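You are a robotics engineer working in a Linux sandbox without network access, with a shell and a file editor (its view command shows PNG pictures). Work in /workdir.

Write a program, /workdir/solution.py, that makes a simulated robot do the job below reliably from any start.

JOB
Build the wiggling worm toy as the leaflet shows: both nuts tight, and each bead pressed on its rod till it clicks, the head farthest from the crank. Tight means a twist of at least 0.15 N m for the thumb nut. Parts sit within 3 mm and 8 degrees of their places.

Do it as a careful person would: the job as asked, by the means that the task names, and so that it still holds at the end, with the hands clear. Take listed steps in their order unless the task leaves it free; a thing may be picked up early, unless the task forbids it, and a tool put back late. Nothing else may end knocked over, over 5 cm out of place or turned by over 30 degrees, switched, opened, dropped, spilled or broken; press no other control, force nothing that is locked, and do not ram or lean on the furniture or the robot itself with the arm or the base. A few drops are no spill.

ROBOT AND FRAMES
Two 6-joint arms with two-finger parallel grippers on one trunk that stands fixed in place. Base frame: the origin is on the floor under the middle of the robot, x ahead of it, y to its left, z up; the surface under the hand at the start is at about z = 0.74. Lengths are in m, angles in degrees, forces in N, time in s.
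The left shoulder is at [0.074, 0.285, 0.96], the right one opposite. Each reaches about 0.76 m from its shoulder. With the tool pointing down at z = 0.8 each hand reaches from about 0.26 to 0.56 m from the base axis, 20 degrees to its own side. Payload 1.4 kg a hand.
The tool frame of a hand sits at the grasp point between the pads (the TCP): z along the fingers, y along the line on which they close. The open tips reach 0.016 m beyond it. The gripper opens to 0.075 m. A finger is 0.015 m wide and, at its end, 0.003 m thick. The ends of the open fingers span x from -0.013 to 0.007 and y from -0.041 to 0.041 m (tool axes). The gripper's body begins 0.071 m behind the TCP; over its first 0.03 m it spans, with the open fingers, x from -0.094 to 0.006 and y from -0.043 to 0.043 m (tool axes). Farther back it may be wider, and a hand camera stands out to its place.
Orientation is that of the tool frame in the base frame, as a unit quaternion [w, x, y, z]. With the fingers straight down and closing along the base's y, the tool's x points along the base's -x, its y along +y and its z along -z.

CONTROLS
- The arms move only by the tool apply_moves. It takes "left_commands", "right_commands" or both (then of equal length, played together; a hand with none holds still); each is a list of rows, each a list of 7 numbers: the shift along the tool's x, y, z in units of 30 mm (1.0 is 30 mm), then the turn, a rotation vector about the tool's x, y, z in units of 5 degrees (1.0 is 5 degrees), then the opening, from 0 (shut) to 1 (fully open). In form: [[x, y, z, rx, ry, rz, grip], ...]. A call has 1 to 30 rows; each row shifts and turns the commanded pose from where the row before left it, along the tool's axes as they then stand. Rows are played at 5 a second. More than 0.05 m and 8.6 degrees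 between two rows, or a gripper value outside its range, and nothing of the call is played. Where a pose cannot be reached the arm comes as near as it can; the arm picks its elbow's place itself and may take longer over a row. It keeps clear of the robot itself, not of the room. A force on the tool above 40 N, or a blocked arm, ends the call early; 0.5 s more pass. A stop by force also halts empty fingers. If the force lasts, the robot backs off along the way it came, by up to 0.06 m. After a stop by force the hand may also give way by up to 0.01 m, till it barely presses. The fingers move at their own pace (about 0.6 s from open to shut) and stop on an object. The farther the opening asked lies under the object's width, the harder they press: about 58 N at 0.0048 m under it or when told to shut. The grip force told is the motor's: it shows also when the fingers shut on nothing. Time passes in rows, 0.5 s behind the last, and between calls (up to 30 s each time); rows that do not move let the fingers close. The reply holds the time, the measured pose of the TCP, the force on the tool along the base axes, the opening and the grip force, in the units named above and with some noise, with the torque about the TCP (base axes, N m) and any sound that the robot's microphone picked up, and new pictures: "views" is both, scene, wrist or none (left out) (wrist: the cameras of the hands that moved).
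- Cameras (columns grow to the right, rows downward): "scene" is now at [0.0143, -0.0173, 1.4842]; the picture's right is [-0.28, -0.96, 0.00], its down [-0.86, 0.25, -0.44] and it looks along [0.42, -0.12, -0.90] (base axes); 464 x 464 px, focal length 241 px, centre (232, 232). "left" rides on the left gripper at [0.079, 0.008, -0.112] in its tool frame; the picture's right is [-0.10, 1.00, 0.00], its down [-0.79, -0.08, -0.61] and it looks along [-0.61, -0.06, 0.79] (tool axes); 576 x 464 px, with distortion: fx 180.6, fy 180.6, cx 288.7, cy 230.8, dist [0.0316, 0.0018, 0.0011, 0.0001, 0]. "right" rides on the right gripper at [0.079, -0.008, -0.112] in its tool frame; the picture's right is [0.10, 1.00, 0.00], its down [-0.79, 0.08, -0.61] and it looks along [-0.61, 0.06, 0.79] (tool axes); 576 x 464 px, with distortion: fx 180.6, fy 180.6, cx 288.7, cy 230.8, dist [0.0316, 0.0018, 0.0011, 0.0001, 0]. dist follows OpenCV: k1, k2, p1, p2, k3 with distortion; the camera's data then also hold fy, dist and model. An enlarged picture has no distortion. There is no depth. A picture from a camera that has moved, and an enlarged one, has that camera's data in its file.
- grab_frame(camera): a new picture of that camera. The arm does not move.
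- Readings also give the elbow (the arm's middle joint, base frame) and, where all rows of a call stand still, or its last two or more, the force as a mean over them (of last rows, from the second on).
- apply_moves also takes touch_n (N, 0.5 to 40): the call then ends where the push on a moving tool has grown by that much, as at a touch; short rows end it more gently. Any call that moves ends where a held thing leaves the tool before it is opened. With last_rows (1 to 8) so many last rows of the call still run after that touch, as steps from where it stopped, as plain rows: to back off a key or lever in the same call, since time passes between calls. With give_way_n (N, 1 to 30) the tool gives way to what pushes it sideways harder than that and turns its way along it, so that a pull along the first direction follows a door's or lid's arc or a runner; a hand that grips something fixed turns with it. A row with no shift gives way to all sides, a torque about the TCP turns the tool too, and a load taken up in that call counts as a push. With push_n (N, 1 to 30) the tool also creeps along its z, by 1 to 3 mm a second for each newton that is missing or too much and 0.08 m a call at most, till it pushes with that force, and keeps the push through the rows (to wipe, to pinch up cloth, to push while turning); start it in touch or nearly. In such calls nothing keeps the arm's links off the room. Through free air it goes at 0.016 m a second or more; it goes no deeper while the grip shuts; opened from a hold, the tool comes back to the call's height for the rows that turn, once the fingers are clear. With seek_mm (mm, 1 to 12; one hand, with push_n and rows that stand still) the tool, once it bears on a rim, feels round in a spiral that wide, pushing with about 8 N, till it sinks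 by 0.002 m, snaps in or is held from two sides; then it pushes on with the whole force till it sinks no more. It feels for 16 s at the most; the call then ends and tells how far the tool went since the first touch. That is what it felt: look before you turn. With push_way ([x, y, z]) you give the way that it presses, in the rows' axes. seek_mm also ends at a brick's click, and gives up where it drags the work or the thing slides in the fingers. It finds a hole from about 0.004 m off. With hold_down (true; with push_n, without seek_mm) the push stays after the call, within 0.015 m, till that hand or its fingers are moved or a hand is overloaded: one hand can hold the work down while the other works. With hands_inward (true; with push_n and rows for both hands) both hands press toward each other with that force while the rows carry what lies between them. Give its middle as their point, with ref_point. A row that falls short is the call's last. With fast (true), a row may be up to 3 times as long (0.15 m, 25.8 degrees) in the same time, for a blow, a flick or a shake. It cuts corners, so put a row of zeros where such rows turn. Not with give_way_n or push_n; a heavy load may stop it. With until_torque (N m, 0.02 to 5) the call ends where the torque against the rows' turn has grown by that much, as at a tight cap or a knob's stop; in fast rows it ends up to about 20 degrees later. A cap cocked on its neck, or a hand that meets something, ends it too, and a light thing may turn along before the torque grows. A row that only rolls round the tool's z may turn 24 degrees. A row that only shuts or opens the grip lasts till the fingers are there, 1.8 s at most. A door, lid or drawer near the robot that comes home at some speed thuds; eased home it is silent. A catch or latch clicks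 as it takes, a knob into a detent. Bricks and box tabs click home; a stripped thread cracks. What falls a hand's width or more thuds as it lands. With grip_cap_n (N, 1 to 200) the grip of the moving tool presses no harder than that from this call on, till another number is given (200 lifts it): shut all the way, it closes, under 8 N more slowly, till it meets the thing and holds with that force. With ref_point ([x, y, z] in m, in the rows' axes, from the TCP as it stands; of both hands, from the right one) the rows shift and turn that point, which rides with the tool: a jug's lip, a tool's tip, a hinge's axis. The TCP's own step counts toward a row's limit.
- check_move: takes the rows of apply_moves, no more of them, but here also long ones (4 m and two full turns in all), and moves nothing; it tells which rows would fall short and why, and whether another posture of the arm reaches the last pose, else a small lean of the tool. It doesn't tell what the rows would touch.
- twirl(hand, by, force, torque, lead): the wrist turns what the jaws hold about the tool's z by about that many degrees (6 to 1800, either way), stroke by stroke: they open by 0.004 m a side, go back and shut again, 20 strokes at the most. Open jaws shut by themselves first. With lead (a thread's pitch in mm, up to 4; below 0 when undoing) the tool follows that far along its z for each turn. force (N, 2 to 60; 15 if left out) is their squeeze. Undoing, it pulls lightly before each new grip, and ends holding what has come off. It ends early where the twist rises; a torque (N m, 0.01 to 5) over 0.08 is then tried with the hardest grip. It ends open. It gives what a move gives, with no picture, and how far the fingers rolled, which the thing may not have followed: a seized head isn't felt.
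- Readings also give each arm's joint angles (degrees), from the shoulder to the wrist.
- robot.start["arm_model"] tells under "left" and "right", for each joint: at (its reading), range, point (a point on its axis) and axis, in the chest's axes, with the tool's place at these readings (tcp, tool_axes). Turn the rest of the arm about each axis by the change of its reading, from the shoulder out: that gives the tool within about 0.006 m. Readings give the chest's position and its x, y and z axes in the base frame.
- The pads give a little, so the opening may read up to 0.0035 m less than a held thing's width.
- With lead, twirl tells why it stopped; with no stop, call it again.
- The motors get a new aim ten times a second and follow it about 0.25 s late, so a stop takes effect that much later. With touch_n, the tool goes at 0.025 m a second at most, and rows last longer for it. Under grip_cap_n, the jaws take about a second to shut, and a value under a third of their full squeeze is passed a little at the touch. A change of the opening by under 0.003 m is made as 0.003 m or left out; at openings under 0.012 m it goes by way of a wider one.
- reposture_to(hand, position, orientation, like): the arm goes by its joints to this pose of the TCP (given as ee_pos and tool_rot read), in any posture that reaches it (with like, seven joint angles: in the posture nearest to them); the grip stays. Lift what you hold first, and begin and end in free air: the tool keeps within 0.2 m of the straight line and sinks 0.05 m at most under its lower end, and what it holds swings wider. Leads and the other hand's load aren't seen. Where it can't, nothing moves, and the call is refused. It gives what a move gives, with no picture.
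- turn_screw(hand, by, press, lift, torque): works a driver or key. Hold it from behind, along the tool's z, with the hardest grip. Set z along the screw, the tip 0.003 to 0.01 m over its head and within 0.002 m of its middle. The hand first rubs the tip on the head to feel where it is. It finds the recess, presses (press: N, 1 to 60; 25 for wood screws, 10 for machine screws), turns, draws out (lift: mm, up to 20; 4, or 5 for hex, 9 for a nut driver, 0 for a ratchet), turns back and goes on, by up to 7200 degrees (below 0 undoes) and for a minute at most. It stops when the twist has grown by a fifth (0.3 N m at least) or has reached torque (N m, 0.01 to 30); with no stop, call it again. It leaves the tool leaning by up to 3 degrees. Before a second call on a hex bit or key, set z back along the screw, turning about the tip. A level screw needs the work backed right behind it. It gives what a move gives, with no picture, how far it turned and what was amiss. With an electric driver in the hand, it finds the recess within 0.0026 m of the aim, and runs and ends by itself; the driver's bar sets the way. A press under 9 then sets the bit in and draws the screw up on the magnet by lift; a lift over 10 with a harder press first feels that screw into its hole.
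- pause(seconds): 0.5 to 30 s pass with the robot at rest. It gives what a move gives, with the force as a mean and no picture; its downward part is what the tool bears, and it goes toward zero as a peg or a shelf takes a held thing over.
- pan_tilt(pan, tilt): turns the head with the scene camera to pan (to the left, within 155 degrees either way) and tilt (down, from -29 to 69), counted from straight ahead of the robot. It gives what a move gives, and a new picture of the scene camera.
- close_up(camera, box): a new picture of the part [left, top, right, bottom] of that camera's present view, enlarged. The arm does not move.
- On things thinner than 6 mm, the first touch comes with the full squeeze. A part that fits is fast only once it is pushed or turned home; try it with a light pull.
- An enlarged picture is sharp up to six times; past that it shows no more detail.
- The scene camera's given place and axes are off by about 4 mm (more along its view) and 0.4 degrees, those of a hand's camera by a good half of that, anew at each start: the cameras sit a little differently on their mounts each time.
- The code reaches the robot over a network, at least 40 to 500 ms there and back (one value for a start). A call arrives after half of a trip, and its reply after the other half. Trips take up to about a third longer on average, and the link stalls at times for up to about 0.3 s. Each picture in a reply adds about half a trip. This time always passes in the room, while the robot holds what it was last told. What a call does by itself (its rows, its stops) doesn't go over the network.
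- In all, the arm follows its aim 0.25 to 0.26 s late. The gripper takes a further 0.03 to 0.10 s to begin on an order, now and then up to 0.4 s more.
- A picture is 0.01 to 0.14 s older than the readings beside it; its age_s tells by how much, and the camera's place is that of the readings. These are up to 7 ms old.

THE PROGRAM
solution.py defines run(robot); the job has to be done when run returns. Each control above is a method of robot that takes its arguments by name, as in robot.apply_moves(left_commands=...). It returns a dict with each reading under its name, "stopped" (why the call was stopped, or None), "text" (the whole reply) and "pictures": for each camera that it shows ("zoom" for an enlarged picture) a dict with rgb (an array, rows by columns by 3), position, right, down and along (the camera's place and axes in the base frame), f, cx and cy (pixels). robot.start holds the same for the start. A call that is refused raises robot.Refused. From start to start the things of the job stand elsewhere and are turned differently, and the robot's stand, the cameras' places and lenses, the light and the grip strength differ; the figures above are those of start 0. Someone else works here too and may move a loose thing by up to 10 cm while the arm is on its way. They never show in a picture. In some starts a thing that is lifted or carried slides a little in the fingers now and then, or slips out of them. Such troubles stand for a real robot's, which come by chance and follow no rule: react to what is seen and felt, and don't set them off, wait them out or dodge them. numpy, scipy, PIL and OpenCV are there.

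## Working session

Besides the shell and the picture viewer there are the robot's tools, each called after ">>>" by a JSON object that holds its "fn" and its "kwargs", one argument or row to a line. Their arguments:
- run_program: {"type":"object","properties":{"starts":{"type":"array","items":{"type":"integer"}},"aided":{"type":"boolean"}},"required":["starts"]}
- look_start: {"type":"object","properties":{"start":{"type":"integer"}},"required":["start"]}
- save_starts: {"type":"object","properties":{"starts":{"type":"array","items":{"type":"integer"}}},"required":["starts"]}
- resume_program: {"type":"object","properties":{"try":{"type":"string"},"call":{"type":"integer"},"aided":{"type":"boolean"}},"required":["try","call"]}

Start 0 reads:
t: 0.0
left_ee_pos: [0.2731, 0.0269, 0.9789]
left_tool_rot: [0.006, 0.001, 1.0, -0.004]
left_wrist_force: [0.7, 0.5, -0.7]
left_moment: [0.01, -0.01, 0.02]
left_gripper_width: 0.075
left_gripper_force: 0.1
left_joint angles: [46.8, 22.2, 0.0, 78.0, 78.9, 90.1, 46.7]
left_elbow: [0.1421, 0.2132, 1.204]
right_ee_pos: [0.2925, -0.2634, 0.9765]
right_tool_rot: [-0.001, 0.0, 1.0, 0.002]
right_wrist_force: [-0.3, -0.1, -0.1]
right_moment: [-0.02, 0.02, -0.03]
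right_gripper_width: 0.075
right_gripper_force: 0.1
right_joint angles: [7.4, 1.6, 0.0, 103.8, 74.7, 89.8, 7.4]
right_elbow: [0.0871, -0.296, 1.2241]
chest position: [-0.0001, 0.0001, 0.96]
chest axes: [[1.0, 0.0, 0.0], [0.0, 1.0, 0.0], [0.0, 0.0, 1.0]]
head pan, tilt: [-16.0, 63.8]
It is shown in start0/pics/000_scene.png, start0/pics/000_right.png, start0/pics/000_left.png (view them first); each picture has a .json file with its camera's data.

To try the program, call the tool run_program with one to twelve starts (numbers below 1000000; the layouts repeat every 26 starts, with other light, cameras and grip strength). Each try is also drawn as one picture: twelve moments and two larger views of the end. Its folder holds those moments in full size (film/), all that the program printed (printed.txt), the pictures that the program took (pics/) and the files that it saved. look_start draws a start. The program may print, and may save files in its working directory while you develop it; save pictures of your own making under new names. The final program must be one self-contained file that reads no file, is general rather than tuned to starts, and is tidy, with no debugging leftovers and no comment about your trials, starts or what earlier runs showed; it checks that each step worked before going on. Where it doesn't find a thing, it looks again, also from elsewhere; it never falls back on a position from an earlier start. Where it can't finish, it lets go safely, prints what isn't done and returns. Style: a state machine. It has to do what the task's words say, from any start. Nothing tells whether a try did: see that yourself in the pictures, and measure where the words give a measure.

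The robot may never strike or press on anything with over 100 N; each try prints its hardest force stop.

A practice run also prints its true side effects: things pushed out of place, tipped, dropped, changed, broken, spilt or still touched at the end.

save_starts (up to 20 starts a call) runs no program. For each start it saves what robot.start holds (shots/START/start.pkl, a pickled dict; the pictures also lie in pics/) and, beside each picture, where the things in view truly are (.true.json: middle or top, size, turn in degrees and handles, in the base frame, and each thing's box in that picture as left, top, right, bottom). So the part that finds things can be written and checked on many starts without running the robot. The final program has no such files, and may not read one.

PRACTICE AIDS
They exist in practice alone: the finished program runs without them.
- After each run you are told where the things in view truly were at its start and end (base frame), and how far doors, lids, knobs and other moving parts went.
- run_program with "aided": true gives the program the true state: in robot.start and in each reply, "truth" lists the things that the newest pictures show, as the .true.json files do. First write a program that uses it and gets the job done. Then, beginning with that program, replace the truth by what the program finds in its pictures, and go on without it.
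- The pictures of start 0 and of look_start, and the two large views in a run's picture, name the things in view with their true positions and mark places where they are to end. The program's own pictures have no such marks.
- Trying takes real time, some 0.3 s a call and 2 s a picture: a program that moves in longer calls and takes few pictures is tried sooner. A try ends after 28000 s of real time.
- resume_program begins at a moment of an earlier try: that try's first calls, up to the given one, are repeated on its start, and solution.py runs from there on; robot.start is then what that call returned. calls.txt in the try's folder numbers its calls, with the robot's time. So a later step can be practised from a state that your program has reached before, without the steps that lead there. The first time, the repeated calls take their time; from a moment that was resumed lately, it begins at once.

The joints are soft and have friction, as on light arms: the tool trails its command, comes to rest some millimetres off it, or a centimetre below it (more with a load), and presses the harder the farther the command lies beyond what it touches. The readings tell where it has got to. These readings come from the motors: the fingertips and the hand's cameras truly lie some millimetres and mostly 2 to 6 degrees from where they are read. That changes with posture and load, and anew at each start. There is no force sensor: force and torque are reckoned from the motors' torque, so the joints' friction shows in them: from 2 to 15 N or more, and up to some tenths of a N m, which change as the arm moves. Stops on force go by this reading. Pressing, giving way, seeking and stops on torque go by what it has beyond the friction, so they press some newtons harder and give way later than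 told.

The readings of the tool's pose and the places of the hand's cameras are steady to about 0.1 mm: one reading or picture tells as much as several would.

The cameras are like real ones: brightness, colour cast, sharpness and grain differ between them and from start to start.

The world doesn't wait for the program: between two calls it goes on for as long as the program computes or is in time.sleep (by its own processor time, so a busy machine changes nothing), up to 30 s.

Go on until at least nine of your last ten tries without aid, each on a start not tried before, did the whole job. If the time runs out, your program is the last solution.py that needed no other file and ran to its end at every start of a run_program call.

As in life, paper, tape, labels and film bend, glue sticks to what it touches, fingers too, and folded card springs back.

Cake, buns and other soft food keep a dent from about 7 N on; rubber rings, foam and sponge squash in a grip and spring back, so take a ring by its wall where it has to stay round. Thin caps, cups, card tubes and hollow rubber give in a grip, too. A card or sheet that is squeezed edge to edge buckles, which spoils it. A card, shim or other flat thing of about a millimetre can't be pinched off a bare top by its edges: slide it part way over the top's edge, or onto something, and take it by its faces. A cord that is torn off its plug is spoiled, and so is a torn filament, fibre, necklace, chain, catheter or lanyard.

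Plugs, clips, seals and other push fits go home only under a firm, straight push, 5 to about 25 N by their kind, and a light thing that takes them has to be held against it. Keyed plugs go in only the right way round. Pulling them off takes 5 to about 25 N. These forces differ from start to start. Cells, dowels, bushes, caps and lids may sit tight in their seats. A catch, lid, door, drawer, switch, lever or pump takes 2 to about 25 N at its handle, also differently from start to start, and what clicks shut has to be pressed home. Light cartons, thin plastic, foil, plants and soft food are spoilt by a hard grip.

```bash
cd /workdir; ls -laR . | head -50; cat start0/pics/*.json; nproc; python3 -V
```

```text
.:
total 16
drwxr-xr-x  4 agent agent 4096 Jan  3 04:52 .
drwxr-xr-x 22 root  root  4096 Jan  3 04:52 ..
drwxr-xr-x  2 agent agent 4096 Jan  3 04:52 pics
drwxr-xr-x  3 agent agent 4096 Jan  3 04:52 start0

./pics:
total 8
drwxr-xr-x 2 agent agent 4096 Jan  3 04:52 .
drwxr-xr-x 4 agent agent 4096 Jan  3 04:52 ..

./start0:
total 12
drwxr-xr-x 3 agent agent 4096 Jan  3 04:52 .
drwxr-xr-x 4 agent agent 4096 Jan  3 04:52 ..
drwxr-xr-x 2 agent agent 4096 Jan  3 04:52 pics

./start0/pics:
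total 1024
drwxr-xr-x 2 agent agent   4096 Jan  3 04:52 .
drwxr-xr-x 3 agent agent   4096 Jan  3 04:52 ..
-rw-r--r-- 1 agent agent    275 Jan  1  1970 000_left.json
-rw-r--r-- 1 agent agent 338172 Jan  1  1970 000_left.png
-rw-r--r-- 1 agent agent    274 Jan  1  1970 000_right.json
-rw-r--r-- 1 agent agent 406022 Jan  1  1970 000_right.png
-rw-r--r-- 1 agent agent    200 Jan  1  1970 000_scene.json
-rw-r--r-- 1 agent agent 278210 Jan  1  1970 000_scene.png
{"position": [0.1919, 0.037, 1.0895], "right": [0.099, 0.9951, -0.0088], "down": [0.7794, -0.0721, 0.6224], "along": [0.6187, -0.0685, -0.7827], "f": 180.6, "cx": 288.7, "cy": 230.8, "fy": 180.6, "dist": [0.0316, 0.0018, 0.0011, 0.0001, 0], "model": "radial", "age_s": 0.103}{"position": [0.2133, -0.2708, 1.087], "right": [-0.0983, 0.9952, 0.0022], "down": [0.7881, 0.0765, 0.6109], "along": [0.6077, 0.0618, -0.7918], "f": 180.6, "cx": 288.7, "cy": 230.8, "fy": 180.6, "dist": [0.0316, 0.0018, 0.0011, 0.0001, 0], "model": "radial", "age_s": 0.11}{"position": [0.0143, -0.0173, 1.4842], "right": [-0.2758, -0.9612, 0.0], "down": [-0.8624, 0.2474, -0.4417], "along": [0.4246, -0.1218, -0.8972], "f": 241.3, "cx": 232.0, "cy": 232.0, "age_s": 0.112}2
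Python 3.13.15
```

View /workdir/start0/pics/000_scene.png

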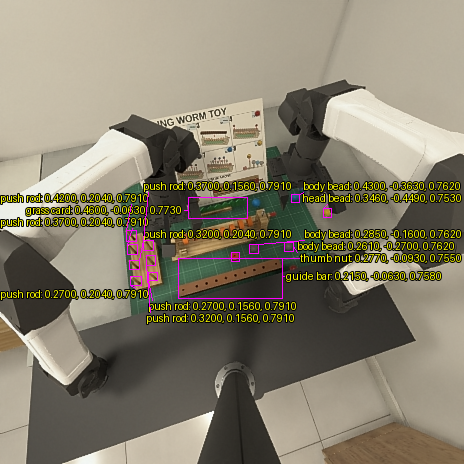

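View /workdir/start0/pics/000_right.png

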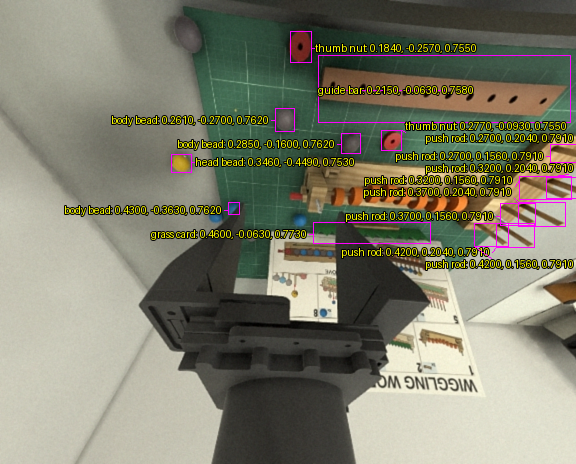

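View /workdir/start0/pics/000_left.png

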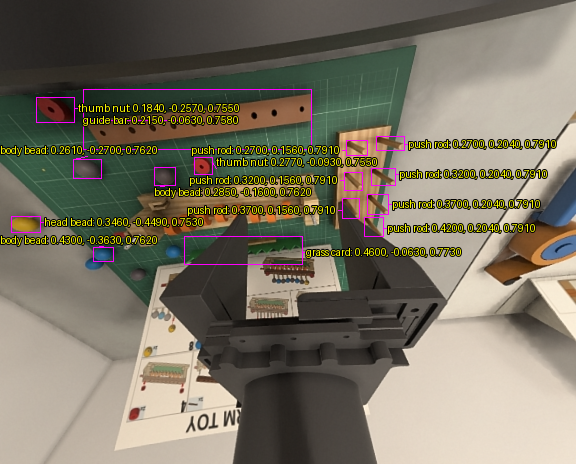

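>>> {"fn": "save_starts", "kwargs": {
  "starts": [0,1,2,3,4,5,6,7,8,9,10,11,12,13,14,15,16,17,18,19]
}}

```text
shots/0: start.pkl, pics/000_scene.true.json, pics/000_right.true.json, pics/000_left.true.json
shots/1: start.pkl, pics/000_scene.true.json, pics/000_right.true.json, pics/000_left.true.json
shots/2: start.pkl, pics/000_scene.true.json, pics/000_right.true.json, pics/000_left.true.json
shots/3: start.pkl, pics/000_scene.true.json, pics/000_right.true.json, pics/000_left.true.json
shots/4: start.pkl, pics/000_scene.true.json, pics/000_right.true.json, pics/000_left.true.json
shots/5: start.pkl, pics/000_scene.true.json, pics/000_right.true.json, pics/000_left.true.json
shots/6: start.pkl, pics/000_scene.true.json, pics/000_right.true.json, pics/000_left.true.json
shots/7: start.pkl, pics/000_scene.true.json, pics/000_right.true.json, pics/000_left.true.json
shots/8: start.pkl, pics/000_scene.true.json, pics/000_right.true.json, pics/000_left.true.json
shots/9: start.pkl, pics/000_scene.true.json, pics/000_right.true.json, pics/000_left.true.json
shots/10: start.pkl, pics/000_scene.true.json, pics/000_right.true.json, pics/000_left.true.json
shots/11: start.pkl, pics/000_scene.true.json, pics/000_right.true.json, pics/000_left.true.json
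shots/12: start.pkl, pics/000_scene.true.json, pics/000_right.true.json, pics/000_left.true.json
shots/13: start.pkl, pics/000_scene.true.json, pics/000_right.true.json, pics/000_left.true.json
shots/14: start.pkl, pics/000_scene.true.json, pics/000_right.true.json, pics/000_left.true.json
shots/15: start.pkl, pics/000_scene.true.json, pics/000_right.true.json, pics/000_left.true.json
shots/16: start.pkl, pics/000_scene.true.json, pics/000_right.true.json, pics/000_left.true.json
shots/17: start.pkl, pics/000_scene.true.json, pics/000_right.true.json, pics/000_left.true.json
shots/18: start.pkl, pics/000_scene.true.json, pics/000_right.true.json, pics/000_left.true.json
shots/19: start.pkl, pics/000_scene.true.json, pics/000_right.true.json, pics/000_left.true.json
```

>>> {"fn": "save_starts", "kwargs": {
  "starts": [20,21,22,23,24,25]
}}

```text
shots/20: start.pkl, pics/000_scene.true.json, pics/000_right.true.json, pics/000_left.true.json
shots/21: start.pkl, pics/000_scene.true.json, pics/000_right.true.json, pics/000_left.true.json
shots/22: start.pkl, pics/000_scene.true.json, pics/000_right.true.json, pics/000_left.true.json
shots/23: start.pkl, pics/000_scene.true.json, pics/000_right.true.json, pics/000_left.true.json
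shots/24: start.pkl, pics/000_scene.true.json, pics/000_right.true.json, pics/000_left.true.json
shots/25: start.pkl, pics/000_scene.true.json, pics/000_right.true.json, pics/000_left.true.json
```

```bash
cd /workdir; ls shots/0 shots/0/pics; for c in scene right left; do echo $c; cat shots/0/pics/000_$c.true.json; echo; done; python3 -c "
import pickle
d=pickle.load(open('shots/0/start.pkl','rb'))
for k,v in d.items():
    if k=='pictures':
        for c,p in v.items(): print(c,{a:(b if a!='rgb' else b.shape) for a,b in p.items()})
    else: print(k,':',v)
"; pip list 2>/dev/null; free -g; df -h .
```

```text
shots/0:
pics
start.pkl

shots/0/pics:
000_left.json
000_left.png
000_left.true.json
000_right.json
000_right.png
000_right.true.json
000_scene.json
000_scene.png
000_scene.true.json
scene
{"time_s": 0.0, "things": [{"name": "guide bar", "centre": [0.215, -0.063, 0.758], "size": [0.32, 0.032, 0.018], "yaw": -90.0, "tilt": 0, "foot_top_z": [0.749, 0.767], "box": [178, 258, 282, 298]}, {"name": "grass card", "centre": [0.46, -0.063, 0.773], "size": [0.252, 0.003, 0.043], "yaw": -90.0, "tilt": 0, "foot_top_z": [0.752, 0.795], "box": [188, 197, 247, 218]}, {"name": "push rod", "centre": [0.27, 0.204, 0.791], "size": [0.008, 0.008, 0.085], "yaw": -90.0, "tilt": 0, "foot_top_z": [0.749, 0.834], "box": [130, 276, 141, 285]}, {"name": "push rod", "centre": [0.32, 0.204, 0.791], "size": [0.008, 0.008, 0.085], "yaw": -90.0, "tilt": 0, "foot_top_z": [0.749, 0.834], "box": [129, 260, 139, 269]}, {"name": "push rod", "centre": [0.37, 0.204, 0.791], "size": [0.008, 0.008, 0.085], "yaw": -90.0, "tilt": 0, "foot_top_z": [0.749, 0.834], "box": [127, 244, 137, 254]}, {"name": "push rod", "centre": [0.42, 0.204, 0.791], "size": [0.008, 0.008, 0.085], "yaw": -90.0, "tilt": 0, "foot_top_z":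 [0.749, 0.834], "box": [126, 230, 136, 241]}, {"name": "push rod", "centre": [0.27, 0.156, 0.791], "size": [0.008, 0.008, 0.085], "yaw": -90.0, "tilt": 0, "foot_top_z": [0.749, 0.834], "box": [148, 272, 157, 280]}, {"name": "push rod", "centre": [0.32, 0.156, 0.791], "size": [0.008, 0.008, 0.085], "yaw": -90.0, "tilt": 0, "foot_top_z": [0.749, 0.834], "box": [146, 255, 155, 265]}, {"name": "push rod", "centre": [0.37, 0.156, 0.791], "size": [0.008, 0.008, 0.085], "yaw": -90.0, "tilt": 0, "foot_top_z": [0.749, 0.834], "box": [143, 240, 153, 250]}, {"name": "push rod", "centre": [0.42, 0.156, 0.791], "size": [0.008, 0.008, 0.085], "yaw": -90.0, "tilt": 0, "foot_top_z": [0.749, 0.834]}, {"name": "thumb nut", "centre": [0.277, -0.093, 0.755], "size": [0.026, 0.026, 0.013], "yaw": 32.0, "tilt": 0, "foot_top_z": [0.749, 0.762], "box": [231, 252, 239, 261]}, {"name": "thumb nut", "centre": [0.184, -0.257, 0.755], "size": [0.026, 0.026, 0.013], "yaw": -65.0, "tilt": 0, "foot_top_z": [0.749, 0.762]}, {"name": "head bead", "centre": [0.346, -0.449, 0.753], "size": [0.028, 0.027, 0.026], "yaw": 133.0, "tilt": 116, "foot_top_z": [0.73, 0.776], "box": [323, 208, 331, 217]}, {"name": "body bead", "centre": [0.261, -0.27, 0.762], "size": [0.028, 0.027, 0.026], "yaw": 123.0, "tilt": 0, "foot_top_z": [0.749, 0.775], "box": [284, 242, 293, 251]}, {"name": "body bead", "centre": [0.43, -0.363, 0.762], "size": [0.028, 0.027, 0.026], "yaw": -90.0, "tilt": 0, "foot_top_z": [0.749, 0.775], "box": [291, 194, 299, 202]}, {"name": "body bead", "centre": [0.285, -0.16, 0.762], "size": [0.028, 0.027, 0.026], "yaw": 21.0, "tilt": 0, "foot_top_z": [0.749, 0.775], "box": [249, 244, 258, 253]}]}
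right
{"time_s": 0.0, "things": [{"name": "guide bar", "centre": [0.215, -0.063, 0.758], "size": [0.32, 0.032, 0.018], "yaw": -90.0, "tilt": 0, "foot_top_z": [0.749, 0.767], "box": [318, 55, 570, 122]}, {"name": "grass card", "centre": [0.46, -0.063, 0.773], "size": [0.252, 0.003, 0.043], "yaw": -90.0, "tilt": 0, "foot_top_z": [0.752, 0.795], "box": [313, 222, 430, 243]}, {"name": "push rod", "centre": [0.27, 0.204, 0.791], "size": [0.008, 0.008, 0.085], "yaw": -90.0, "tilt": 0, "foot_top_z": [0.749, 0.834], "box": [582, 147, 591, 154]}, {"name": "push rod", "centre": [0.32, 0.204, 0.791], "size": [0.008, 0.008, 0.085], "yaw": -90.0, "tilt": 0, "foot_top_z": [0.749, 0.834], "box": [546, 177, 590, 198]}, {"name": "push rod", "centre": [0.37, 0.204, 0.791], "size": [0.008, 0.008, 0.085], "yaw": -90.0, "tilt": 0, "foot_top_z": [0.749, 0.834], "box": [518, 202, 565, 226]}, {"name": "push rod", "centre": [0.42, 0.204, 0.791], "size": [0.008, 0.008, 0.085], "yaw": -90.0, "tilt": 0, "foot_top_z": [0.749, 0.834], "box": [496, 223, 534, 247]}, {"name": "push rod", "centre": [0.27, 0.156, 0.791], "size": [0.008, 0.008, 0.085], "yaw": -90.0, "tilt": 0, "foot_top_z": [0.749, 0.834], "box": [550, 144, 591, 162]}, {"name": "push rod", "centre": [0.32, 0.156, 0.791], "size": [0.008, 0.008, 0.085], "yaw": -90.0, "tilt": 0, "foot_top_z": [0.749, 0.834], "box": [519, 176, 571, 199]}, {"name": "push rod", "centre": [0.37, 0.156, 0.791], "size": [0.008, 0.008, 0.085], "yaw": -90.0, "tilt": 0, "foot_top_z": [0.749, 0.834], "box": [500, 203, 535, 225]}, {"name": "push rod", "centre": [0.42, 0.156, 0.791], "size": [0.008, 0.008, 0.085], "yaw": -90.0, "tilt": 0, "foot_top_z": [0.749, 0.834], "box": [474, 223, 508, 246]}, {"name": "thumb nut", "centre": [0.277, -0.093, 0.755], "size": [0.026, 0.026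, 0.013], "yaw": 32.0, "tilt": 0, "foot_top_z": [0.749, 0.762], "box": [381, 130, 401, 150]}, {"name": "thumb nut", "centre": [0.184, -0.257, 0.755], "size": [0.026, 0.026, 0.013], "yaw": -65.0, "tilt": 0, "foot_top_z": [0.749, 0.762], "box": [290, 31, 311, 62]}, {"name": "head bead", "centre": [0.346, -0.449, 0.753], "size": [0.028, 0.027, 0.026], "yaw": 133.0, "tilt": 116, "foot_top_z": [0.73, 0.776], "box": [171, 154, 191, 172]}, {"name": "body bead", "centre": [0.261, -0.27, 0.762], "size": [0.028, 0.027, 0.026], "yaw": 123.0, "tilt": 0, "foot_top_z": [0.749, 0.775], "box": [275, 108, 294, 131]}, {"name": "body bead", "centre": [0.43, -0.363, 0.762], "size": [0.028, 0.027, 0.026], "yaw": -90.0, "tilt": 0, "foot_top_z": [0.749, 0.775], "box": [228, 202, 239, 214]}, {"name": "body bead", "centre": [0.285, -0.16, 0.762], "size": [0.028, 0.027, 0.026], "yaw": 21.0, "tilt": 0, "foot_top_z": [0.749, 0.775], "box": [341, 133, 360, 153]}]}
left
{"time_s": 0.0, "things": [{"name": "guide bar", "centre": [0.215, -0.063, 0.758], "size": [0.32, 0.032, 0.018], "yaw": -90.0, "tilt": 0, "foot_top_z": [0.749, 0.767], "box": [83, 89, 311, 149]}, {"name": "grass card", "centre": [0.46, -0.063, 0.773], "size": [0.252, 0.003, 0.043], "yaw": -90.0, "tilt": 0, "foot_top_z": [0.752, 0.795], "box": [184, 236, 302, 264]}, {"name": "push rod", "centre": [0.27, 0.204, 0.791], "size": [0.008, 0.008, 0.085], "yaw": -90.0, "tilt": 0, "foot_top_z": [0.749, 0.834], "box": [376, 136, 404, 150]}, {"name": "push rod", "centre": [0.32, 0.204, 0.791], "size": [0.008, 0.008, 0.085], "yaw": -90.0, "tilt": 0, "foot_top_z": [0.749, 0.834], "box": [371, 168, 395, 185]}, {"name": "push rod", "centre": [0.37, 0.204, 0.791], "size": [0.008, 0.008, 0.085], "yaw": -90.0, "tilt": 0, "foot_top_z": [0.749, 0.834], "box":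 [367, 194, 388, 214]}, {"name": "push rod", "centre": [0.42, 0.204, 0.791], "size": [0.008, 0.008, 0.085], "yaw": -90.0, "tilt": 0, "foot_top_z": [0.749, 0.834], "box": [364, 217, 383, 236]}, {"name": "push rod", "centre": [0.27, 0.156, 0.791], "size": [0.008, 0.008, 0.085], "yaw": -90.0, "tilt": 0, "foot_top_z": [0.749, 0.834], "box": [346, 140, 367, 155]}, {"name": "push rod", "centre": [0.32, 0.156, 0.791], "size": [0.008, 0.008, 0.085], "yaw": -90.0, "tilt": 0, "foot_top_z": [0.749, 0.834], "box": [344, 172, 362, 190]}, {"name": "push rod", "centre": [0.37, 0.156, 0.791], "size": [0.008, 0.008, 0.085], "yaw": -90.0, "tilt": 0, "foot_top_z": [0.749, 0.834], "box": [342, 198, 359, 218]}, {"name": "push rod", "centre": [0.42, 0.156, 0.791], "size": [0.008, 0.008, 0.085], "yaw": -90.0, "tilt": 0, "foot_top_z": [0.749, 0.834]}, {"name": "thumb nut", "centre": [0.277, -0.093, 0.755], "size": [0.026, 0.026, 0.013], "yaw": 32.0, "tilt": 0, "foot_top_z": [0.749, 0.762], "box": [194, 157, 212, 174]}, {"name": "thumb nut", "centre": [0.184, -0.257, 0.755], "size": [0.026, 0.026, 0.013], "yaw": -65.0, "tilt": 0, "foot_top_z": [0.749, 0.762], "box": [36, 97, 74, 122]}, {"name": "head bead", "centre": [0.346, -0.449, 0.753], "size": [0.028, 0.027, 0.026], "yaw": 133.0, "tilt": 116, "foot_top_z": [0.73, 0.776], "box": [11, 216, 40, 232]}, {"name": "body bead", "centre": [0.261, -0.27, 0.762], "size": [0.028, 0.027, 0.026], "yaw": 123.0, "tilt": 0, "foot_top_z": [0.749, 0.775], "box": [73, 159, 101, 178]}, {"name": "body bead", "centre": [0.43, -0.363, 0.762], "size": [0.028, 0.027, 0.026], "yaw": -90.0, "tilt": 0, "foot_top_z": [0.749, 0.775], "box": [93, 247, 113, 261]}, {"name": "body bead", "centre": [0.285, -0.16, 0.762], "size": [0.028, 0.027, 0.026], "yaw": 21.0, "tilt": 0,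 "foot_top_z": [0.749, 0.775], "box": [154, 167, 175, 185]}]}
stopped : None
text : t: 0.0
left_ee_pos: [0.2731, 0.0269, 0.9789]
left_tool_rot: [0.006, 0.001, 1.0, -0.004]
left_wrist_force: [0.7, 0.5, -0.7]
left_moment: [0.01, -0.01, 0.02]
left_gripper_width: 0.075
left_gripper_force: 0.1
left_joint angles: [46.8, 22.2, 0.0, 78.0, 78.9, 90.1, 46.7]
left_elbow: [0.1421, 0.2132, 1.204]
right_ee_pos: [0.2925, -0.2634, 0.9765]
right_tool_rot: [-0.001, 0.0, 1.0, 0.002]
right_wrist_force: [-0.3, -0.1, -0.1]
right_moment: [-0.02, 0.02, -0.03]
right_gripper_width: 0.075
right_gripper_force: 0.1
right_joint angles: [7.4, 1.6, 0.0, 103.8, 74.7, 89.8, 7.4]
right_elbow: [0.0871, -0.296, 1.2241]
chest position: [-0.0001, 0.0001, 0.96]
chest axes: [[1.0, 0.0, 0.0], [0.0, 1.0, 0.0], [0.0, 0.0, 1.0]]
head pan, tilt: [-16.0, 63.8]
t : 0.0
left_ee_pos : [0.2731, 0.0269, 0.9789]
left_tool_rot : [0.006, 0.001, 1.0, -0.004]
left_wrist_force : [0.7, 0.5, -0.7]
left_moment : [0.01, -0.01, 0.02]
left_gripper_width : 0.075
left_gripper_force : 0.1
left_joint angles : [46.8, 22.2, 0.0, 78.0, 78.9, 90.1, 46.7]
left_elbow : [0.1421, 0.2132, 1.204]
right_ee_pos : [0.2925, -0.2634, 0.9765]
right_tool_rot : [-0.001, 0.0, 1.0, 0.002]
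right_wrist_force : [-0.3, -0.1, -0.1]
right_moment : [-0.02, 0.02, -0.03]
right_gripper_width : 0.075
right_gripper_force : 0.1
right_joint angles : [7.4, 1.6, 0.0, 103.8, 74.7, 89.8, 7.4]
right_elbow : [0.0871, -0.296, 1.2241]
chest position : [-0.0001, 0.0001, 0.96]
chest axes : [[1.0, 0.0, 0.0], [0.0, 1.0, 0.0], [0.0, 0.0, 1.0]]
head pan, tilt : [-16.0, 63.8]
scene {'position': array([ 0.0143, -0.0173,  1.4842]), 'right': array([-0.2758, -0.9612,  0.    ]), 'down': array([-0.8624,  0.2474, -0.4417]), 'along': array([ 0.4246, -0.1218, -0.8972]), 'f': 241.3, 'cx': 232.0, 'cy': 232.0, 'age_s': 0.112, 'rgb': (464, 464, 3)}
right {'position': array([ 0.2133, -0.2708,  1.087 ]), 'right': array([-0.0983,  0.9952,  0.0022]), 'down': array([0.7881, 0.0765, 0.6109]), 'along': array([ 0.6077,  0.0618, -0.7918]), 'f': 180.6, 'cx': 288.7, 'cy': 230.8, 'fy': 180.6, 'dist': array([0.0316, 0.0018, 0.0011, 0.0001, 0.    ]), 'model': 'radial', 'age_s': 0.11, 'rgb': (464, 576, 3)}
left {'position': array([0.1919, 0.037 , 1.0895]), 'right': array([ 0.099 ,  0.9951, -0.0088]), 'down': array([ 0.7794, -0.0721,  0.6224]), 'along': array([ 0.6187, -0.0685, -0.7827]), 'f': 180.6, 'cx': 288.7, 'cy': 230.8, 'fy': 180.6, 'dist': array([0.0316, 0.0018, 0.0011, 0.0001, 0.    ]), 'model': 'radial', 'age_s': 0.103, 'rgb': (464, 576, 3)}
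arm_model : {'left': {'at': [46.81, 22.21, 0.0, 78.04, 78.92, 90.13, 46.68], 'range': [[-148.0, 173.0], [-88.0, 118.0], [0.0, 0.0], [2.0, 175.0], [-88.0, 88.0], [2.0, 178.0], [-118.0, 118.0]], 'point': [[0.06, 0.3, -0.0409], [0.0737, 0.2854, 0.0], [0.0737, 0.2854, 0.0], [0.142, 0.2126, 0.2444], [0.3143, 0.0291, 0.2598], [0.3421, -0.0005, 0.1864], [0.3155, 0.028, 0.1505]], 'axis': [[0.0, 0.0, -1.0], [0.729, 0.6845, 0.0], [0.0, 0.0, 0.0], [0.729, 0.6845, 0.0], [0.729, 0.6845, 0.0], [0.6844, -0.729, 0.0145], [-0.0116, 0.009, 0.9999]], 'slides': [False, False, False, False, False, False, False], 'tcp': [0.273, 0.0269, 0.019], 'tool_axes': [[-0.9999, 0.0022, -0.0116], [0.0023, 1.0, -0.0089], [0.0116, -0.009, -0.9999]]}, 'right': {'at': [7.41, 1.58, 0.0, 103.83, 74.71, 89.79, 7.39], 'range': [[-148.0, 173.0], [-88.0, 118.0], [0.0, 0.0], [2.0, 175.0], [-88.0, 88.0], [2.0, 178.0], [-118.0, 118.0]], 'point': [[0.06, -0.3, -0.0409], [0.0798, -0.2974, 0.0], [0.0798, -0.2974, 0.0], [0.0871, -0.2965, 0.2639], [0.3371, -0.2639, 0.2566], [0.3761, -0.2589, 0.1826], [0.3368, -0.2638, 0.1473]], 'axis': [[0.0, 0.0, 1.0], [-0.129, 0.9916, 0.0], [0.0, 0.0, 0.0], [-0.129, 0.9916, 0.0], [-0.129, 0.9916, 0.0], [-0.9916, -0.129, 0.0021], [-0.0026, 0.0034, -1.0]], 'slides': [False, False, False, False, False, False, False], 'tcp': [0.2925, -0.2634, 0.0165], 'tool_axes': [[-1.0, -0.0004, 0.0026], [-0.0004, 1.0, 0.0034], [-0.0026, 0.0034, -1.0]]}}
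               total        used        free      shared  buff/cache   available
Mem:               3           0           3           0           0           3
Swap:              0           0           0
Filesystem      Size  Used Avail Use% Mounted on
/dev/vda        252G  1.4G   80G   2% /
```

```bash
cd /workdir; cat > solution.py <<'EOF'
import numpy as np, json
from PIL import Image
def run(robot):
    print(json.dumps(robot.start.get('truth'))[:3000])
    r=robot.apply_moves(left_commands=[[0,1,0,0,0,0,1]]*12, right_commands=[[0,-0.7,0,0,0,0,1]]*12, views='both')
    print(r['text'])
    print(r.keys())
    r=robot.pan_tilt(pan=-8,tilt=60)
    print(r['text'])
    for t in r['truth']['things'] if isinstance(r['truth'],dict) else r['truth']: print(t)
    for i,b in enumerate([[170,110,310,250],[180,125,250,195],[230,125,300,195],[180,165,250,235],[230,165,300,235],[130,180,370,350],[180,215,300,335],[180,220,250,290],[240,220,310,290]]):
        r=robot.close_up(camera='scene',box=b)
        p=r['pictures']['zoom']
        print({k:(v if k!='rgb' else v.shape) for k,v in p.items()})
        print(r['text'])
EOF
```

```text
(no output)
```

>>> {"fn": "run_program", "kwargs": {
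  "starts": [0],
  "aided": true
}}

```text
start 0: the program ran to its end; ended at 8 s after 11 calls; force stops 0; side effects: none; picture: runs/003_start0/film.png
truly, at the start (base frame, m): guide bar middle [0.215, -0.063, 0.758], turned -90.0 degrees; grass card middle [0.46, -0.063, 0.773], turned -90.0 degrees; push rod middle [0.27, 0.204, 0.791], turned -90.0 degrees; push rod middle [0.32, 0.204, 0.791], turned -90.0 degrees; push rod middle [0.37, 0.204, 0.791], turned -90.0 degrees; push rod middle [0.42, 0.204, 0.791], turned -90.0 degrees; push rod middle [0.27, 0.156, 0.791], turned -90.0 degrees; push rod middle [0.32, 0.156, 0.791], turned -90.0 degrees; push rod middle [0.37, 0.156, 0.791], turned -90.0 degrees; push rod middle [0.42, 0.156, 0.791], turned -90.0 degrees; thumb nut middle [0.277, -0.093, 0.755], turned 32.0 degrees; thumb nut middle [0.184, -0.257, 0.755], turned -65.0 degrees; head bead middle [0.346, -0.449, 0.753], turned 133.0 degrees; body bead middle [0.261, -0.27, 0.762], turned 123.0 degrees; body bead middle [0.43, -0.363, 0.762], turned -90.0 degrees; body bead middle [0.285, -0.16, 0.762], turned 21.0 degrees
truly, at the end (base frame, m): guide bar middle [0.215, -0.063, 0.758], turned -90.0 degrees; grass card middle [0.46, -0.063, 0.773], turned -90.0 degrees; push rod middle [0.27, 0.204, 0.791], turned -90.0 degrees; push rod middle [0.32, 0.204, 0.791], turned -90.0 degrees; push rod middle [0.37, 0.204, 0.791], turned -90.0 degrees; push rod middle [0.42, 0.204, 0.791], turned -90.0 degrees; push rod middle [0.27, 0.156, 0.791], turned -90.0 degrees; push rod middle [0.32, 0.156, 0.791], turned -90.0 degrees; push rod middle [0.37, 0.156, 0.791], turned -90.0 degrees; push rod middle [0.42, 0.156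, 0.791], turned -90.0 degrees; thumb nut middle [0.277, -0.093, 0.755], turned 32.0 degrees; thumb nut middle [0.184, -0.257, 0.755], turned -65.0 degrees; head bead middle [0.346, -0.449, 0.753], turned 133.0 degrees; body bead middle [0.261, -0.27, 0.762], turned 123.0 degrees; body bead middle [0.43, -0.363, 0.762], turned -90.0 degrees; body bead middle [0.285, -0.16, 0.762], turned 21.0 degrees
(464, 464, 3)}
3.31 times; it has an f, cx and cy of its own
{'position': array([ 0.0207, -0.0093,  1.4886]), 'right': array([-0.1381, -0.9904,  0.    ]), 'down': array([-0.8573,  0.1196, -0.5008]), 'along': array([ 0.496 , -0.0692, -0.8656]), 'f': 1599.4, 'cx': 344.7, 'cy': 709.3, 'age_s': 0.128, 'rgb': (464, 464, 3)}
6.63 times; it has an f, cx and cy of its own
{'position': array([ 0.0207, -0.0093,  1.4886]), 'right': array([-0.1381, -0.9904,  0.    ]), 'down': array([-0.8573,  0.1196, -0.5008]), 'along': array([ 0.496 , -0.0692, -0.8656]), 'f': 1599.4, 'cx': 13.3, 'cy': 709.3, 'age_s': 0.121, 'rgb': (464, 464, 3)}
6.63 times; it has an f, cx and cy of its own
{'position': array([ 0.0207, -0.0093,  1.4886]), 'right': array([-0.1381, -0.9904,  0.    ]), 'down': array([-0.8573,  0.1196, -0.5008]), 'along': array([ 0.496 , -0.0692, -0.8656]), 'f': 1599.4, 'cx': 344.7, 'cy': 444.1, 'age_s': 0.105, 'rgb': (464, 464, 3)}
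6.63 times; it has an f, cx and cy of its own
{'position': array([ 0.0207, -0.0093,  1.4886]), 'right': array([-0.1381, -0.9904,  0.    ]), 'down': array([-0.8573,  0.1196, -0.5008]), 'along': array([ 0.496 , -0.0692, -0.8656]), 'f': 1599.4, 'cx': 13.3, 'cy': 444.1, 'age_s': 0.113, 'rgb': (464, 464, 3)}
6.63 times; it has an f, cx and cy of its own
{'position': array([ 0.0207, -0.0093,  1.4886]), 'right': array([-0.1381, -0.9904,  0.    ]), 'down': array([-0.8573,  0.1196, -0.5008]), 'along': array([ 0.496 , -0.0692, -0.8656]), 'f': 466.5, 'cx': 197.2, 'cy': 168.2, 'age_s': 0.107, 'rgb': (464, 464, 3)}
1.93 times; it has an f, cx and cy of its own
{'position': array([ 0.0207, -0.0093,  1.4886]), 'right': array([-0.1381, -0.9904,  0.    ]), 'down': array([-0.8573,  0.1196, -0.5008]), 'along': array([ 0.496 , -0.0692, -0.8656]), 'f': 933.0, 'cx': 201.1, 'cy': 65.7, 'age_s': 0.1, 'rgb': (464, 464, 3)}
3.87 times; it has an f, cx and cy of its own
{'position': array([ 0.0207, -0.0093,  1.4886]), 'right': array([-0.1381, -0.9904,  0.    ]), 'down': array([-0.8573,  0.1196, -0.5008]), 'along': array([ 0.496 , -0.0692, -0.8656]), 'f': 1599.4, 'cx': 344.7, 'cy': 79.5, 'age_s': 0.118, 'rgb': (464, 464, 3)}
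6.63 times; it has an f, cx and cy of its own
{'position': array([ 0.0207, -0.0093,  1.4886]), 'right': array([-0.1381, -0.9904,  0.    ]), 'down': array([-0.8573,  0.1196, -0.5008]), 'along': array([ 0.496 , -0.0692, -0.8656]), 'f': 1599.4, 'cx': -53.0, 'cy': 79.5, 'age_s': 0.108, 'rgb': (464, 464, 3)}
6.63 times; it has an f, cx and cy of its own
```

```bash
cd /workdir; ls -R runs/003_start0; head -c 9000 runs/003_start0/printed.txt | tail -c 6000; cat runs/003_start0/calls.txt
```

```text
runs/003_start0:
calls.txt
film
film.png
pics
printed.txt
solution.py

runs/003_start0/film:
00_0s.png
01_0s.png
02_3s.png
03_3s.png
04_3s.png
05_3s.png
06_5s.png
07_5s.png
08_5s.png
09_5s.png
10_8s.png
11_8s.png

runs/003_start0/pics:
000_left.json
000_left.png
000_right.json
000_right.png
000_scene.json
000_scene.png
001_left.json
001_left.png
001_right.json
001_right.png
001_scene.json
001_scene.png
002_scene.json
002_scene.png
003_zoom.json
003_zoom.png
004_zoom.json
004_zoom.png
005_zoom.json
005_zoom.png
006_zoom.json
006_zoom.png
007_zoom.json
007_zoom.png
008_zoom.json
008_zoom.png
009_zoom.json
009_zoom.png
010_zoom.json
010_zoom.png
011_zoom.json
011_zoom.png

chest position: [-0.0001, 0.0001, 0.96]
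chest axes: [[1.0, 0.0, 0.0], [0.0, 1.0, 0.0], [0.0, 0.0, 1.0]]
head pan, tilt: [-16.0, 63.8]
dict_keys(['stopped', 'text', 't', 'left_ee_pos', 'left_tool_rot', 'left_wrist_force', 'left_moment', 'left_gripper_width', 'left_gripper_force', 'left_joint angles', 'left_elbow', 'right_ee_pos', 'right_tool_rot', 'right_wrist_force', 'right_moment', 'right_gripper_width', 'right_gripper_force', 'right_joint angles', 'right_elbow', "left joints allow a turn about the tool's z of", "right joints allow a turn about the tool's z of", 'chest position', 'chest axes', 'head pan, tilt', 'truth', 'pictures'])
t: 4.8
left_ee_pos: [0.2732, 0.3868, 0.9764]
left_tool_rot: [0.005, 0.003, 1.0, 0.0]
left_wrist_force: [-1.5, -2.0, -0.8]
left_moment: [0.07, 0.02, -0.03]
left_gripper_width: 0.075
left_gripper_force: 0.1
left_joint angles: [-18.8, -0.7, 0.0, 106.0, 74.1, 89.8, -19.0]
left_elbow: [0.0761, 0.3049, 1.224]
right_ee_pos: [0.292, -0.5149, 0.9773]
right_tool_rot: [-0.003, 0.0, 1.0, -0.003]
right_wrist_force: [-0.8, 1.7, -0.6]
right_moment: [-0.06, -0.01, -0.02]
right_gripper_width: 0.075
right_gripper_force: 0.1
right_joint angles: [-37.7, 17.2, 0.0, 85.4, 77.5, 90.4, -37.7]
right_elbow: [0.1369, -0.36, 1.2121]
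chest position: [-0.0001, 0.0001, 0.96]
chest axes: [[1.0, 0.0, 0.0], [0.0, 1.0, 0.0], [0.0, 0.0, 1.0]]
head pan, tilt: [-7.9, 60.0]
{'name': 'guide bar', 'centre': [0.215, -0.063, 0.758], 'size': [0.32, 0.032, 0.018], 'yaw': -90.0, 'tilt': 0, 'foot_top_z': [0.749, 0.767]}
{'name': 'grass card', 'centre': [0.46, -0.063, 0.773], 'size': [0.252, 0.003, 0.043], 'yaw': -90.0, 'tilt': 0, 'foot_top_z': [0.752, 0.795]}
{'name': 'push rod', 'centre': [0.27, 0.204, 0.791], 'size': [0.008, 0.008, 0.085], 'yaw': -90.0, 'tilt': 0, 'foot_top_z': [0.749, 0.834]}
{'name': 'push rod', 'centre': [0.32, 0.204, 0.791], 'size': [0.008, 0.008, 0.085], 'yaw': -90.0, 'tilt': 0, 'foot_top_z': [0.749, 0.834]}
{'name': 'push rod', 'centre': [0.37, 0.204, 0.791], 'size': [0.008, 0.008, 0.085], 'yaw': -90.0, 'tilt': 0, 'foot_top_z': [0.749, 0.834]}
{'name': 'push rod', 'centre': [0.42, 0.204, 0.791], 'size': [0.008, 0.008, 0.085], 'yaw': -90.0, 'tilt': 0, 'foot_top_z': [0.749, 0.834]}
{'name': 'push rod', 'centre': [0.27, 0.156, 0.791], 'size': [0.008, 0.008, 0.085], 'yaw': -90.0, 'tilt': 0, 'foot_top_z': [0.749, 0.834]}
{'name': 'push rod', 'centre': [0.32, 0.156, 0.791], 'size': [0.008, 0.008, 0.085], 'yaw': -90.0, 'tilt': 0, 'foot_top_z': [0.749, 0.834]}
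{'name': 'push rod', 'centre': [0.37, 0.156, 0.791], 'size': [0.008, 0.008, 0.085], 'yaw': -90.0, 'tilt': 0, 'foot_top_z': [0.749, 0.834]}
{'name': 'push rod', 'centre': [0.42, 0.156, 0.791], 'size': [0.008, 0.008, 0.085], 'yaw': -90.0, 'tilt': 0, 'foot_top_z': [0.749, 0.834]}
{'name': 'thumb nut', 'centre': [0.277, -0.093, 0.755], 'size': [0.026, 0.026, 0.013], 'yaw': 32.0, 'tilt': 0, 'foot_top_z': [0.749, 0.762]}
{'name': 'thumb nut', 'centre': [0.184, -0.257, 0.755], 'size': [0.026, 0.026, 0.013], 'yaw': -65.0, 'tilt': 0, 'foot_top_z': [0.749, 0.762]}
{'name': 'head bead', 'centre': [0.346, -0.449, 0.753], 'size': [0.028, 0.027, 0.026], 'yaw': 133.0, 'tilt': 116, 'foot_top_z': [0.73, 0.776]}
{'name': 'body bead', 'centre': [0.261, -0.27, 0.762], 'size': [0.028, 0.027, 0.026], 'yaw': 123.0, 'tilt': 0, 'foot_top_z': [0.749, 0.775]}
{'name': 'body bead', 'centre': [0.43, -0.363, 0.762], 'size': [0.028, 0.027, 0.026], 'yaw': -90.0, 'tilt': 0, 'foot_top_z': [0.749, 0.775]}
{'name': 'body bead', 'centre': [0.285, -0.16, 0.762], 'size': [0.028, 0.027, 0.026], 'yaw': 21.0, 'tilt': 0, 'foot_top_z': [0.749, 0.775]}
{'position': array([ 0.0207, -0.0093,  1.4886]), 'right': array([-0.1381, -0.9904,  0.    ]), 'down': array([-0.8573,  0.1196, -0.5008]), 'along': array([ 0.496 , -0.0692, -0.8656]), 'f': 799.7, 'cx': 205.5, 'cy': 404.3, 'age_s': 0.11, 'rgb': (464, 464, 3)}
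3.31 times; it has an f, cx and cy of its own
{'position': array([ 0.0207, -0.0093,  1.4886]), 'right': array([-0.1381, -0.9904,  0.    ]), 'down': array([-0.8573,  0.1196, -0.5008]), 'along': array([ 0.496 , -0.0692, -0.8656]), 'f': 1599.4, 'cx': 344.7, 'cy': 709.3, 'age_s': 0.128, 'rgb': (464, 464, 3)}
6.63 times; it has an f, cx and cy of its own
{'position': array([ 0.0207, -0.0093,  1.4886]), 'right': array([-0.1381, -0.9904,  0.    ]), 'down': array([-0.8573,  0.1196, -0.5008]), 'along': array([ 0.496 , -0.0692, -0.8656]), 'f': 1599.4, 'cx': 13.3, 'cy': 709.3, 'age_s': 0.121, 'rgb': (464, 464, 3)}
6.63 times; it has an f, cx and cy of its own
{'position': array([ 0.0207, -0.0093,  1.4886]), 'right': array([-0.1381, -0.9904,  0.    ]), 'down': array([-0.8573,  0.1196, -0.5008]), 'along': array([ 0.496 , -0.0692, -0.8656]), 'f': 1599.4, 'cx': 344.7, 'cy': 444.1, 'age_s': 0.105, 'rgb': (464, 464, 3)}
6.63 times; it has an f, cx and cy of its own
{'position': array([ 0.0207, -0.0093,  1.4886]), 'right': array([-0.1381, -0.9904,  0.    ]), 'down': array([-0.8573,  0.1196, -0.5008]), 'along': array([ 0.496 , -0.0692, -0.8656]), 'f': 1599.4, 'cx': 13.3, 'cy': 444.1, 'age_s': 0.113, 'rgb': (464, 464, 3)}
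6.63 times; it has an f, cx and cy of its own
{'position': array([ 0.0207, -0.0093,  1.4886]), 'right': array([-0.1381, -0.9904,  0.    ]), 'down': array([-0.8573,  0.1196, -0.5008]), 'along': array([ 0.496 , -0.0692, -0.8656]), 'f': 466.5, 'cx': 197.2, 'cy': 168.2, 'age_s': 0.107, 'rgb': (464, 464, 3)}
1.93 times; it has an f, cx and cy of its own
{'position': array([ 0.0207, -0.0093,  1.4886]), 'right': array([-0.1381, -0.9904,  0.    ]), 'down': array([-0.8573,  0.1196, -0.5008]), 'along': array([ 0.496 , -0.0692, -0.8656]), 'f': 933.0, 'cx': 201.1, 'cy': 65.7, 'age_s': 0.1, 'rgb': (464, 464, 3)}
3.87 times; it has an f, cx and cy of its own
{'position': array([ 0.0207, -0.0093,  1.4886]), 'right': array([-0.1381, -0.9904,  0.    ]), 'down': array([-0.8573,  0.1196, -0.5008]), 'along': array([ 0.496 , -0.0692, -0.8656]), 'f': 1599.4, 'cx': 344.7, 'cy': 79.5, 'age_s': 0.1181 3.0 s apply_moves
2 4.8 s pan_tilt
3 5.1 s close_up
4 5.4 s close_up
5 5.8 s close_up
6 6.2 s close_up
7 6.5 s close_up
8 6.8 s close_up
9 7.2 s close_up
10 7.6 s close_up
11 8.0 s close_up
```

View /workdir/runs/003_start0/film.png

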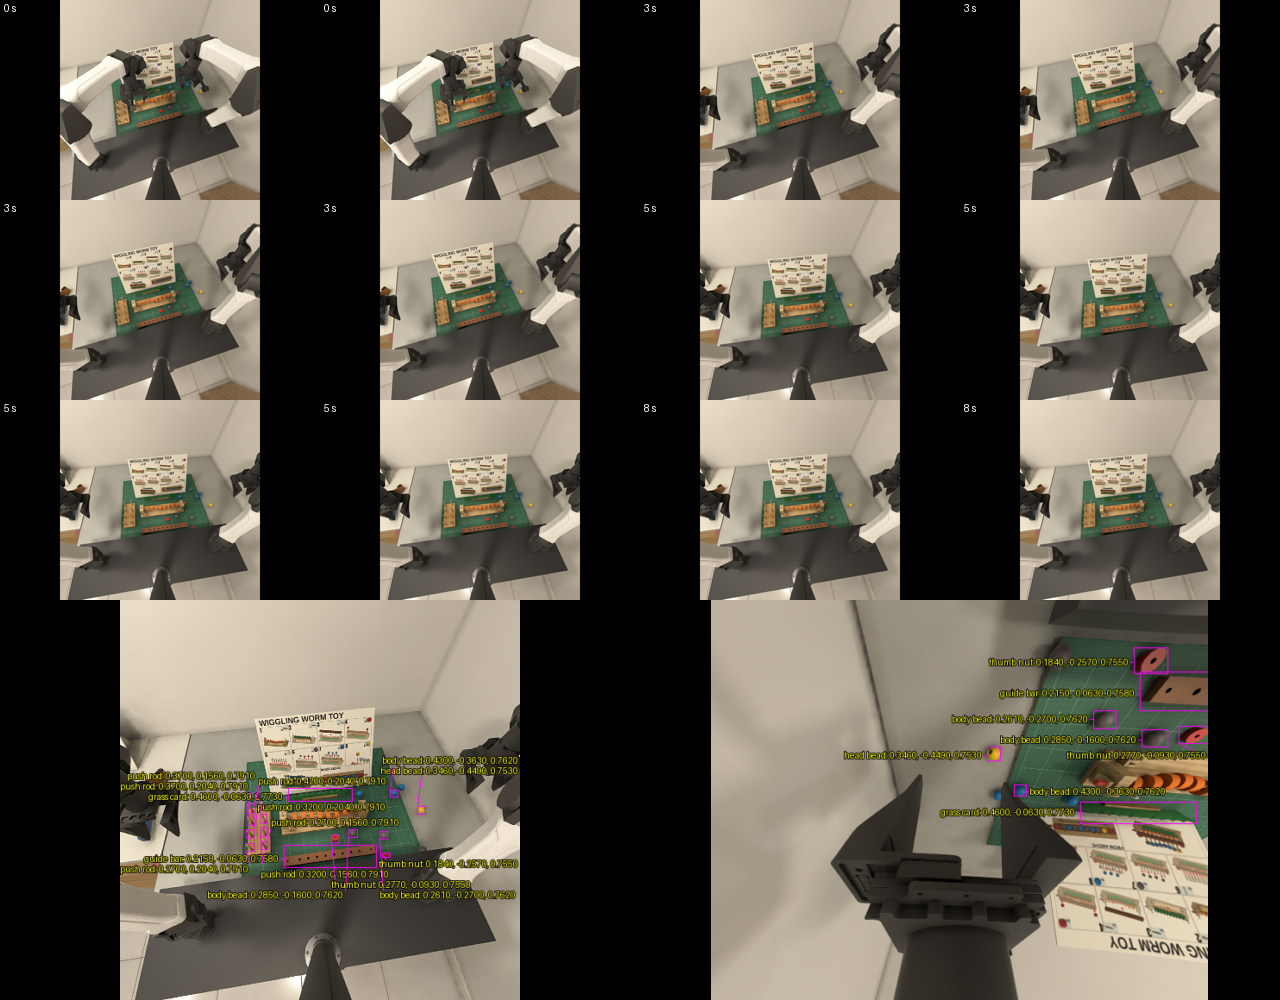

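```bash
cd /workdir; mkdir -p tools v; cat > tools/mont.py <<'EOF'
import sys
from PIL import Image, ImageDraw
# usage: mont.py out cols scale files...
out=sys.argv[1]; cols=int(sys.argv[2]); sc=float(sys.argv[3]); fs=sys.argv[4:]
ims=[Image.open(f).convert('RGB') for f in fs]
ims=[i.resize((int(i.width*sc),int(i.height*sc)),Image.LANCZOS) for i in ims]
w=max(i.width for i in ims); h=max(i.height for i in ims)
rows=(len(ims)+cols-1)//cols
M=Image.new('RGB',(w*cols,h*rows))
d=ImageDraw.Draw(M)
for k,i in enumerate(ims):
    M.paste(i,((k%cols)*w,(k//cols)*h))
    d.text(((k%cols)*w+3,(k//cols)*h+3),fs[k].replace('runs/','').replace('pics/','').replace('.png','')[-32:],fill=(255,255,0))
M.save(out)
EOF
P=runs/003_start0/pics; python3 tools/mont.py v/a.png 1 2.2 $P/003_zoom.png;  python3 tools/mont.py v/b.png 2 1.6 $P/00[4-7]_zoom.png; python3 tools/mont.py v/c.png 2 1.6 $P/00[89]_zoom.png $P/01[01]_zoom.png
```

```text
(no output)
```

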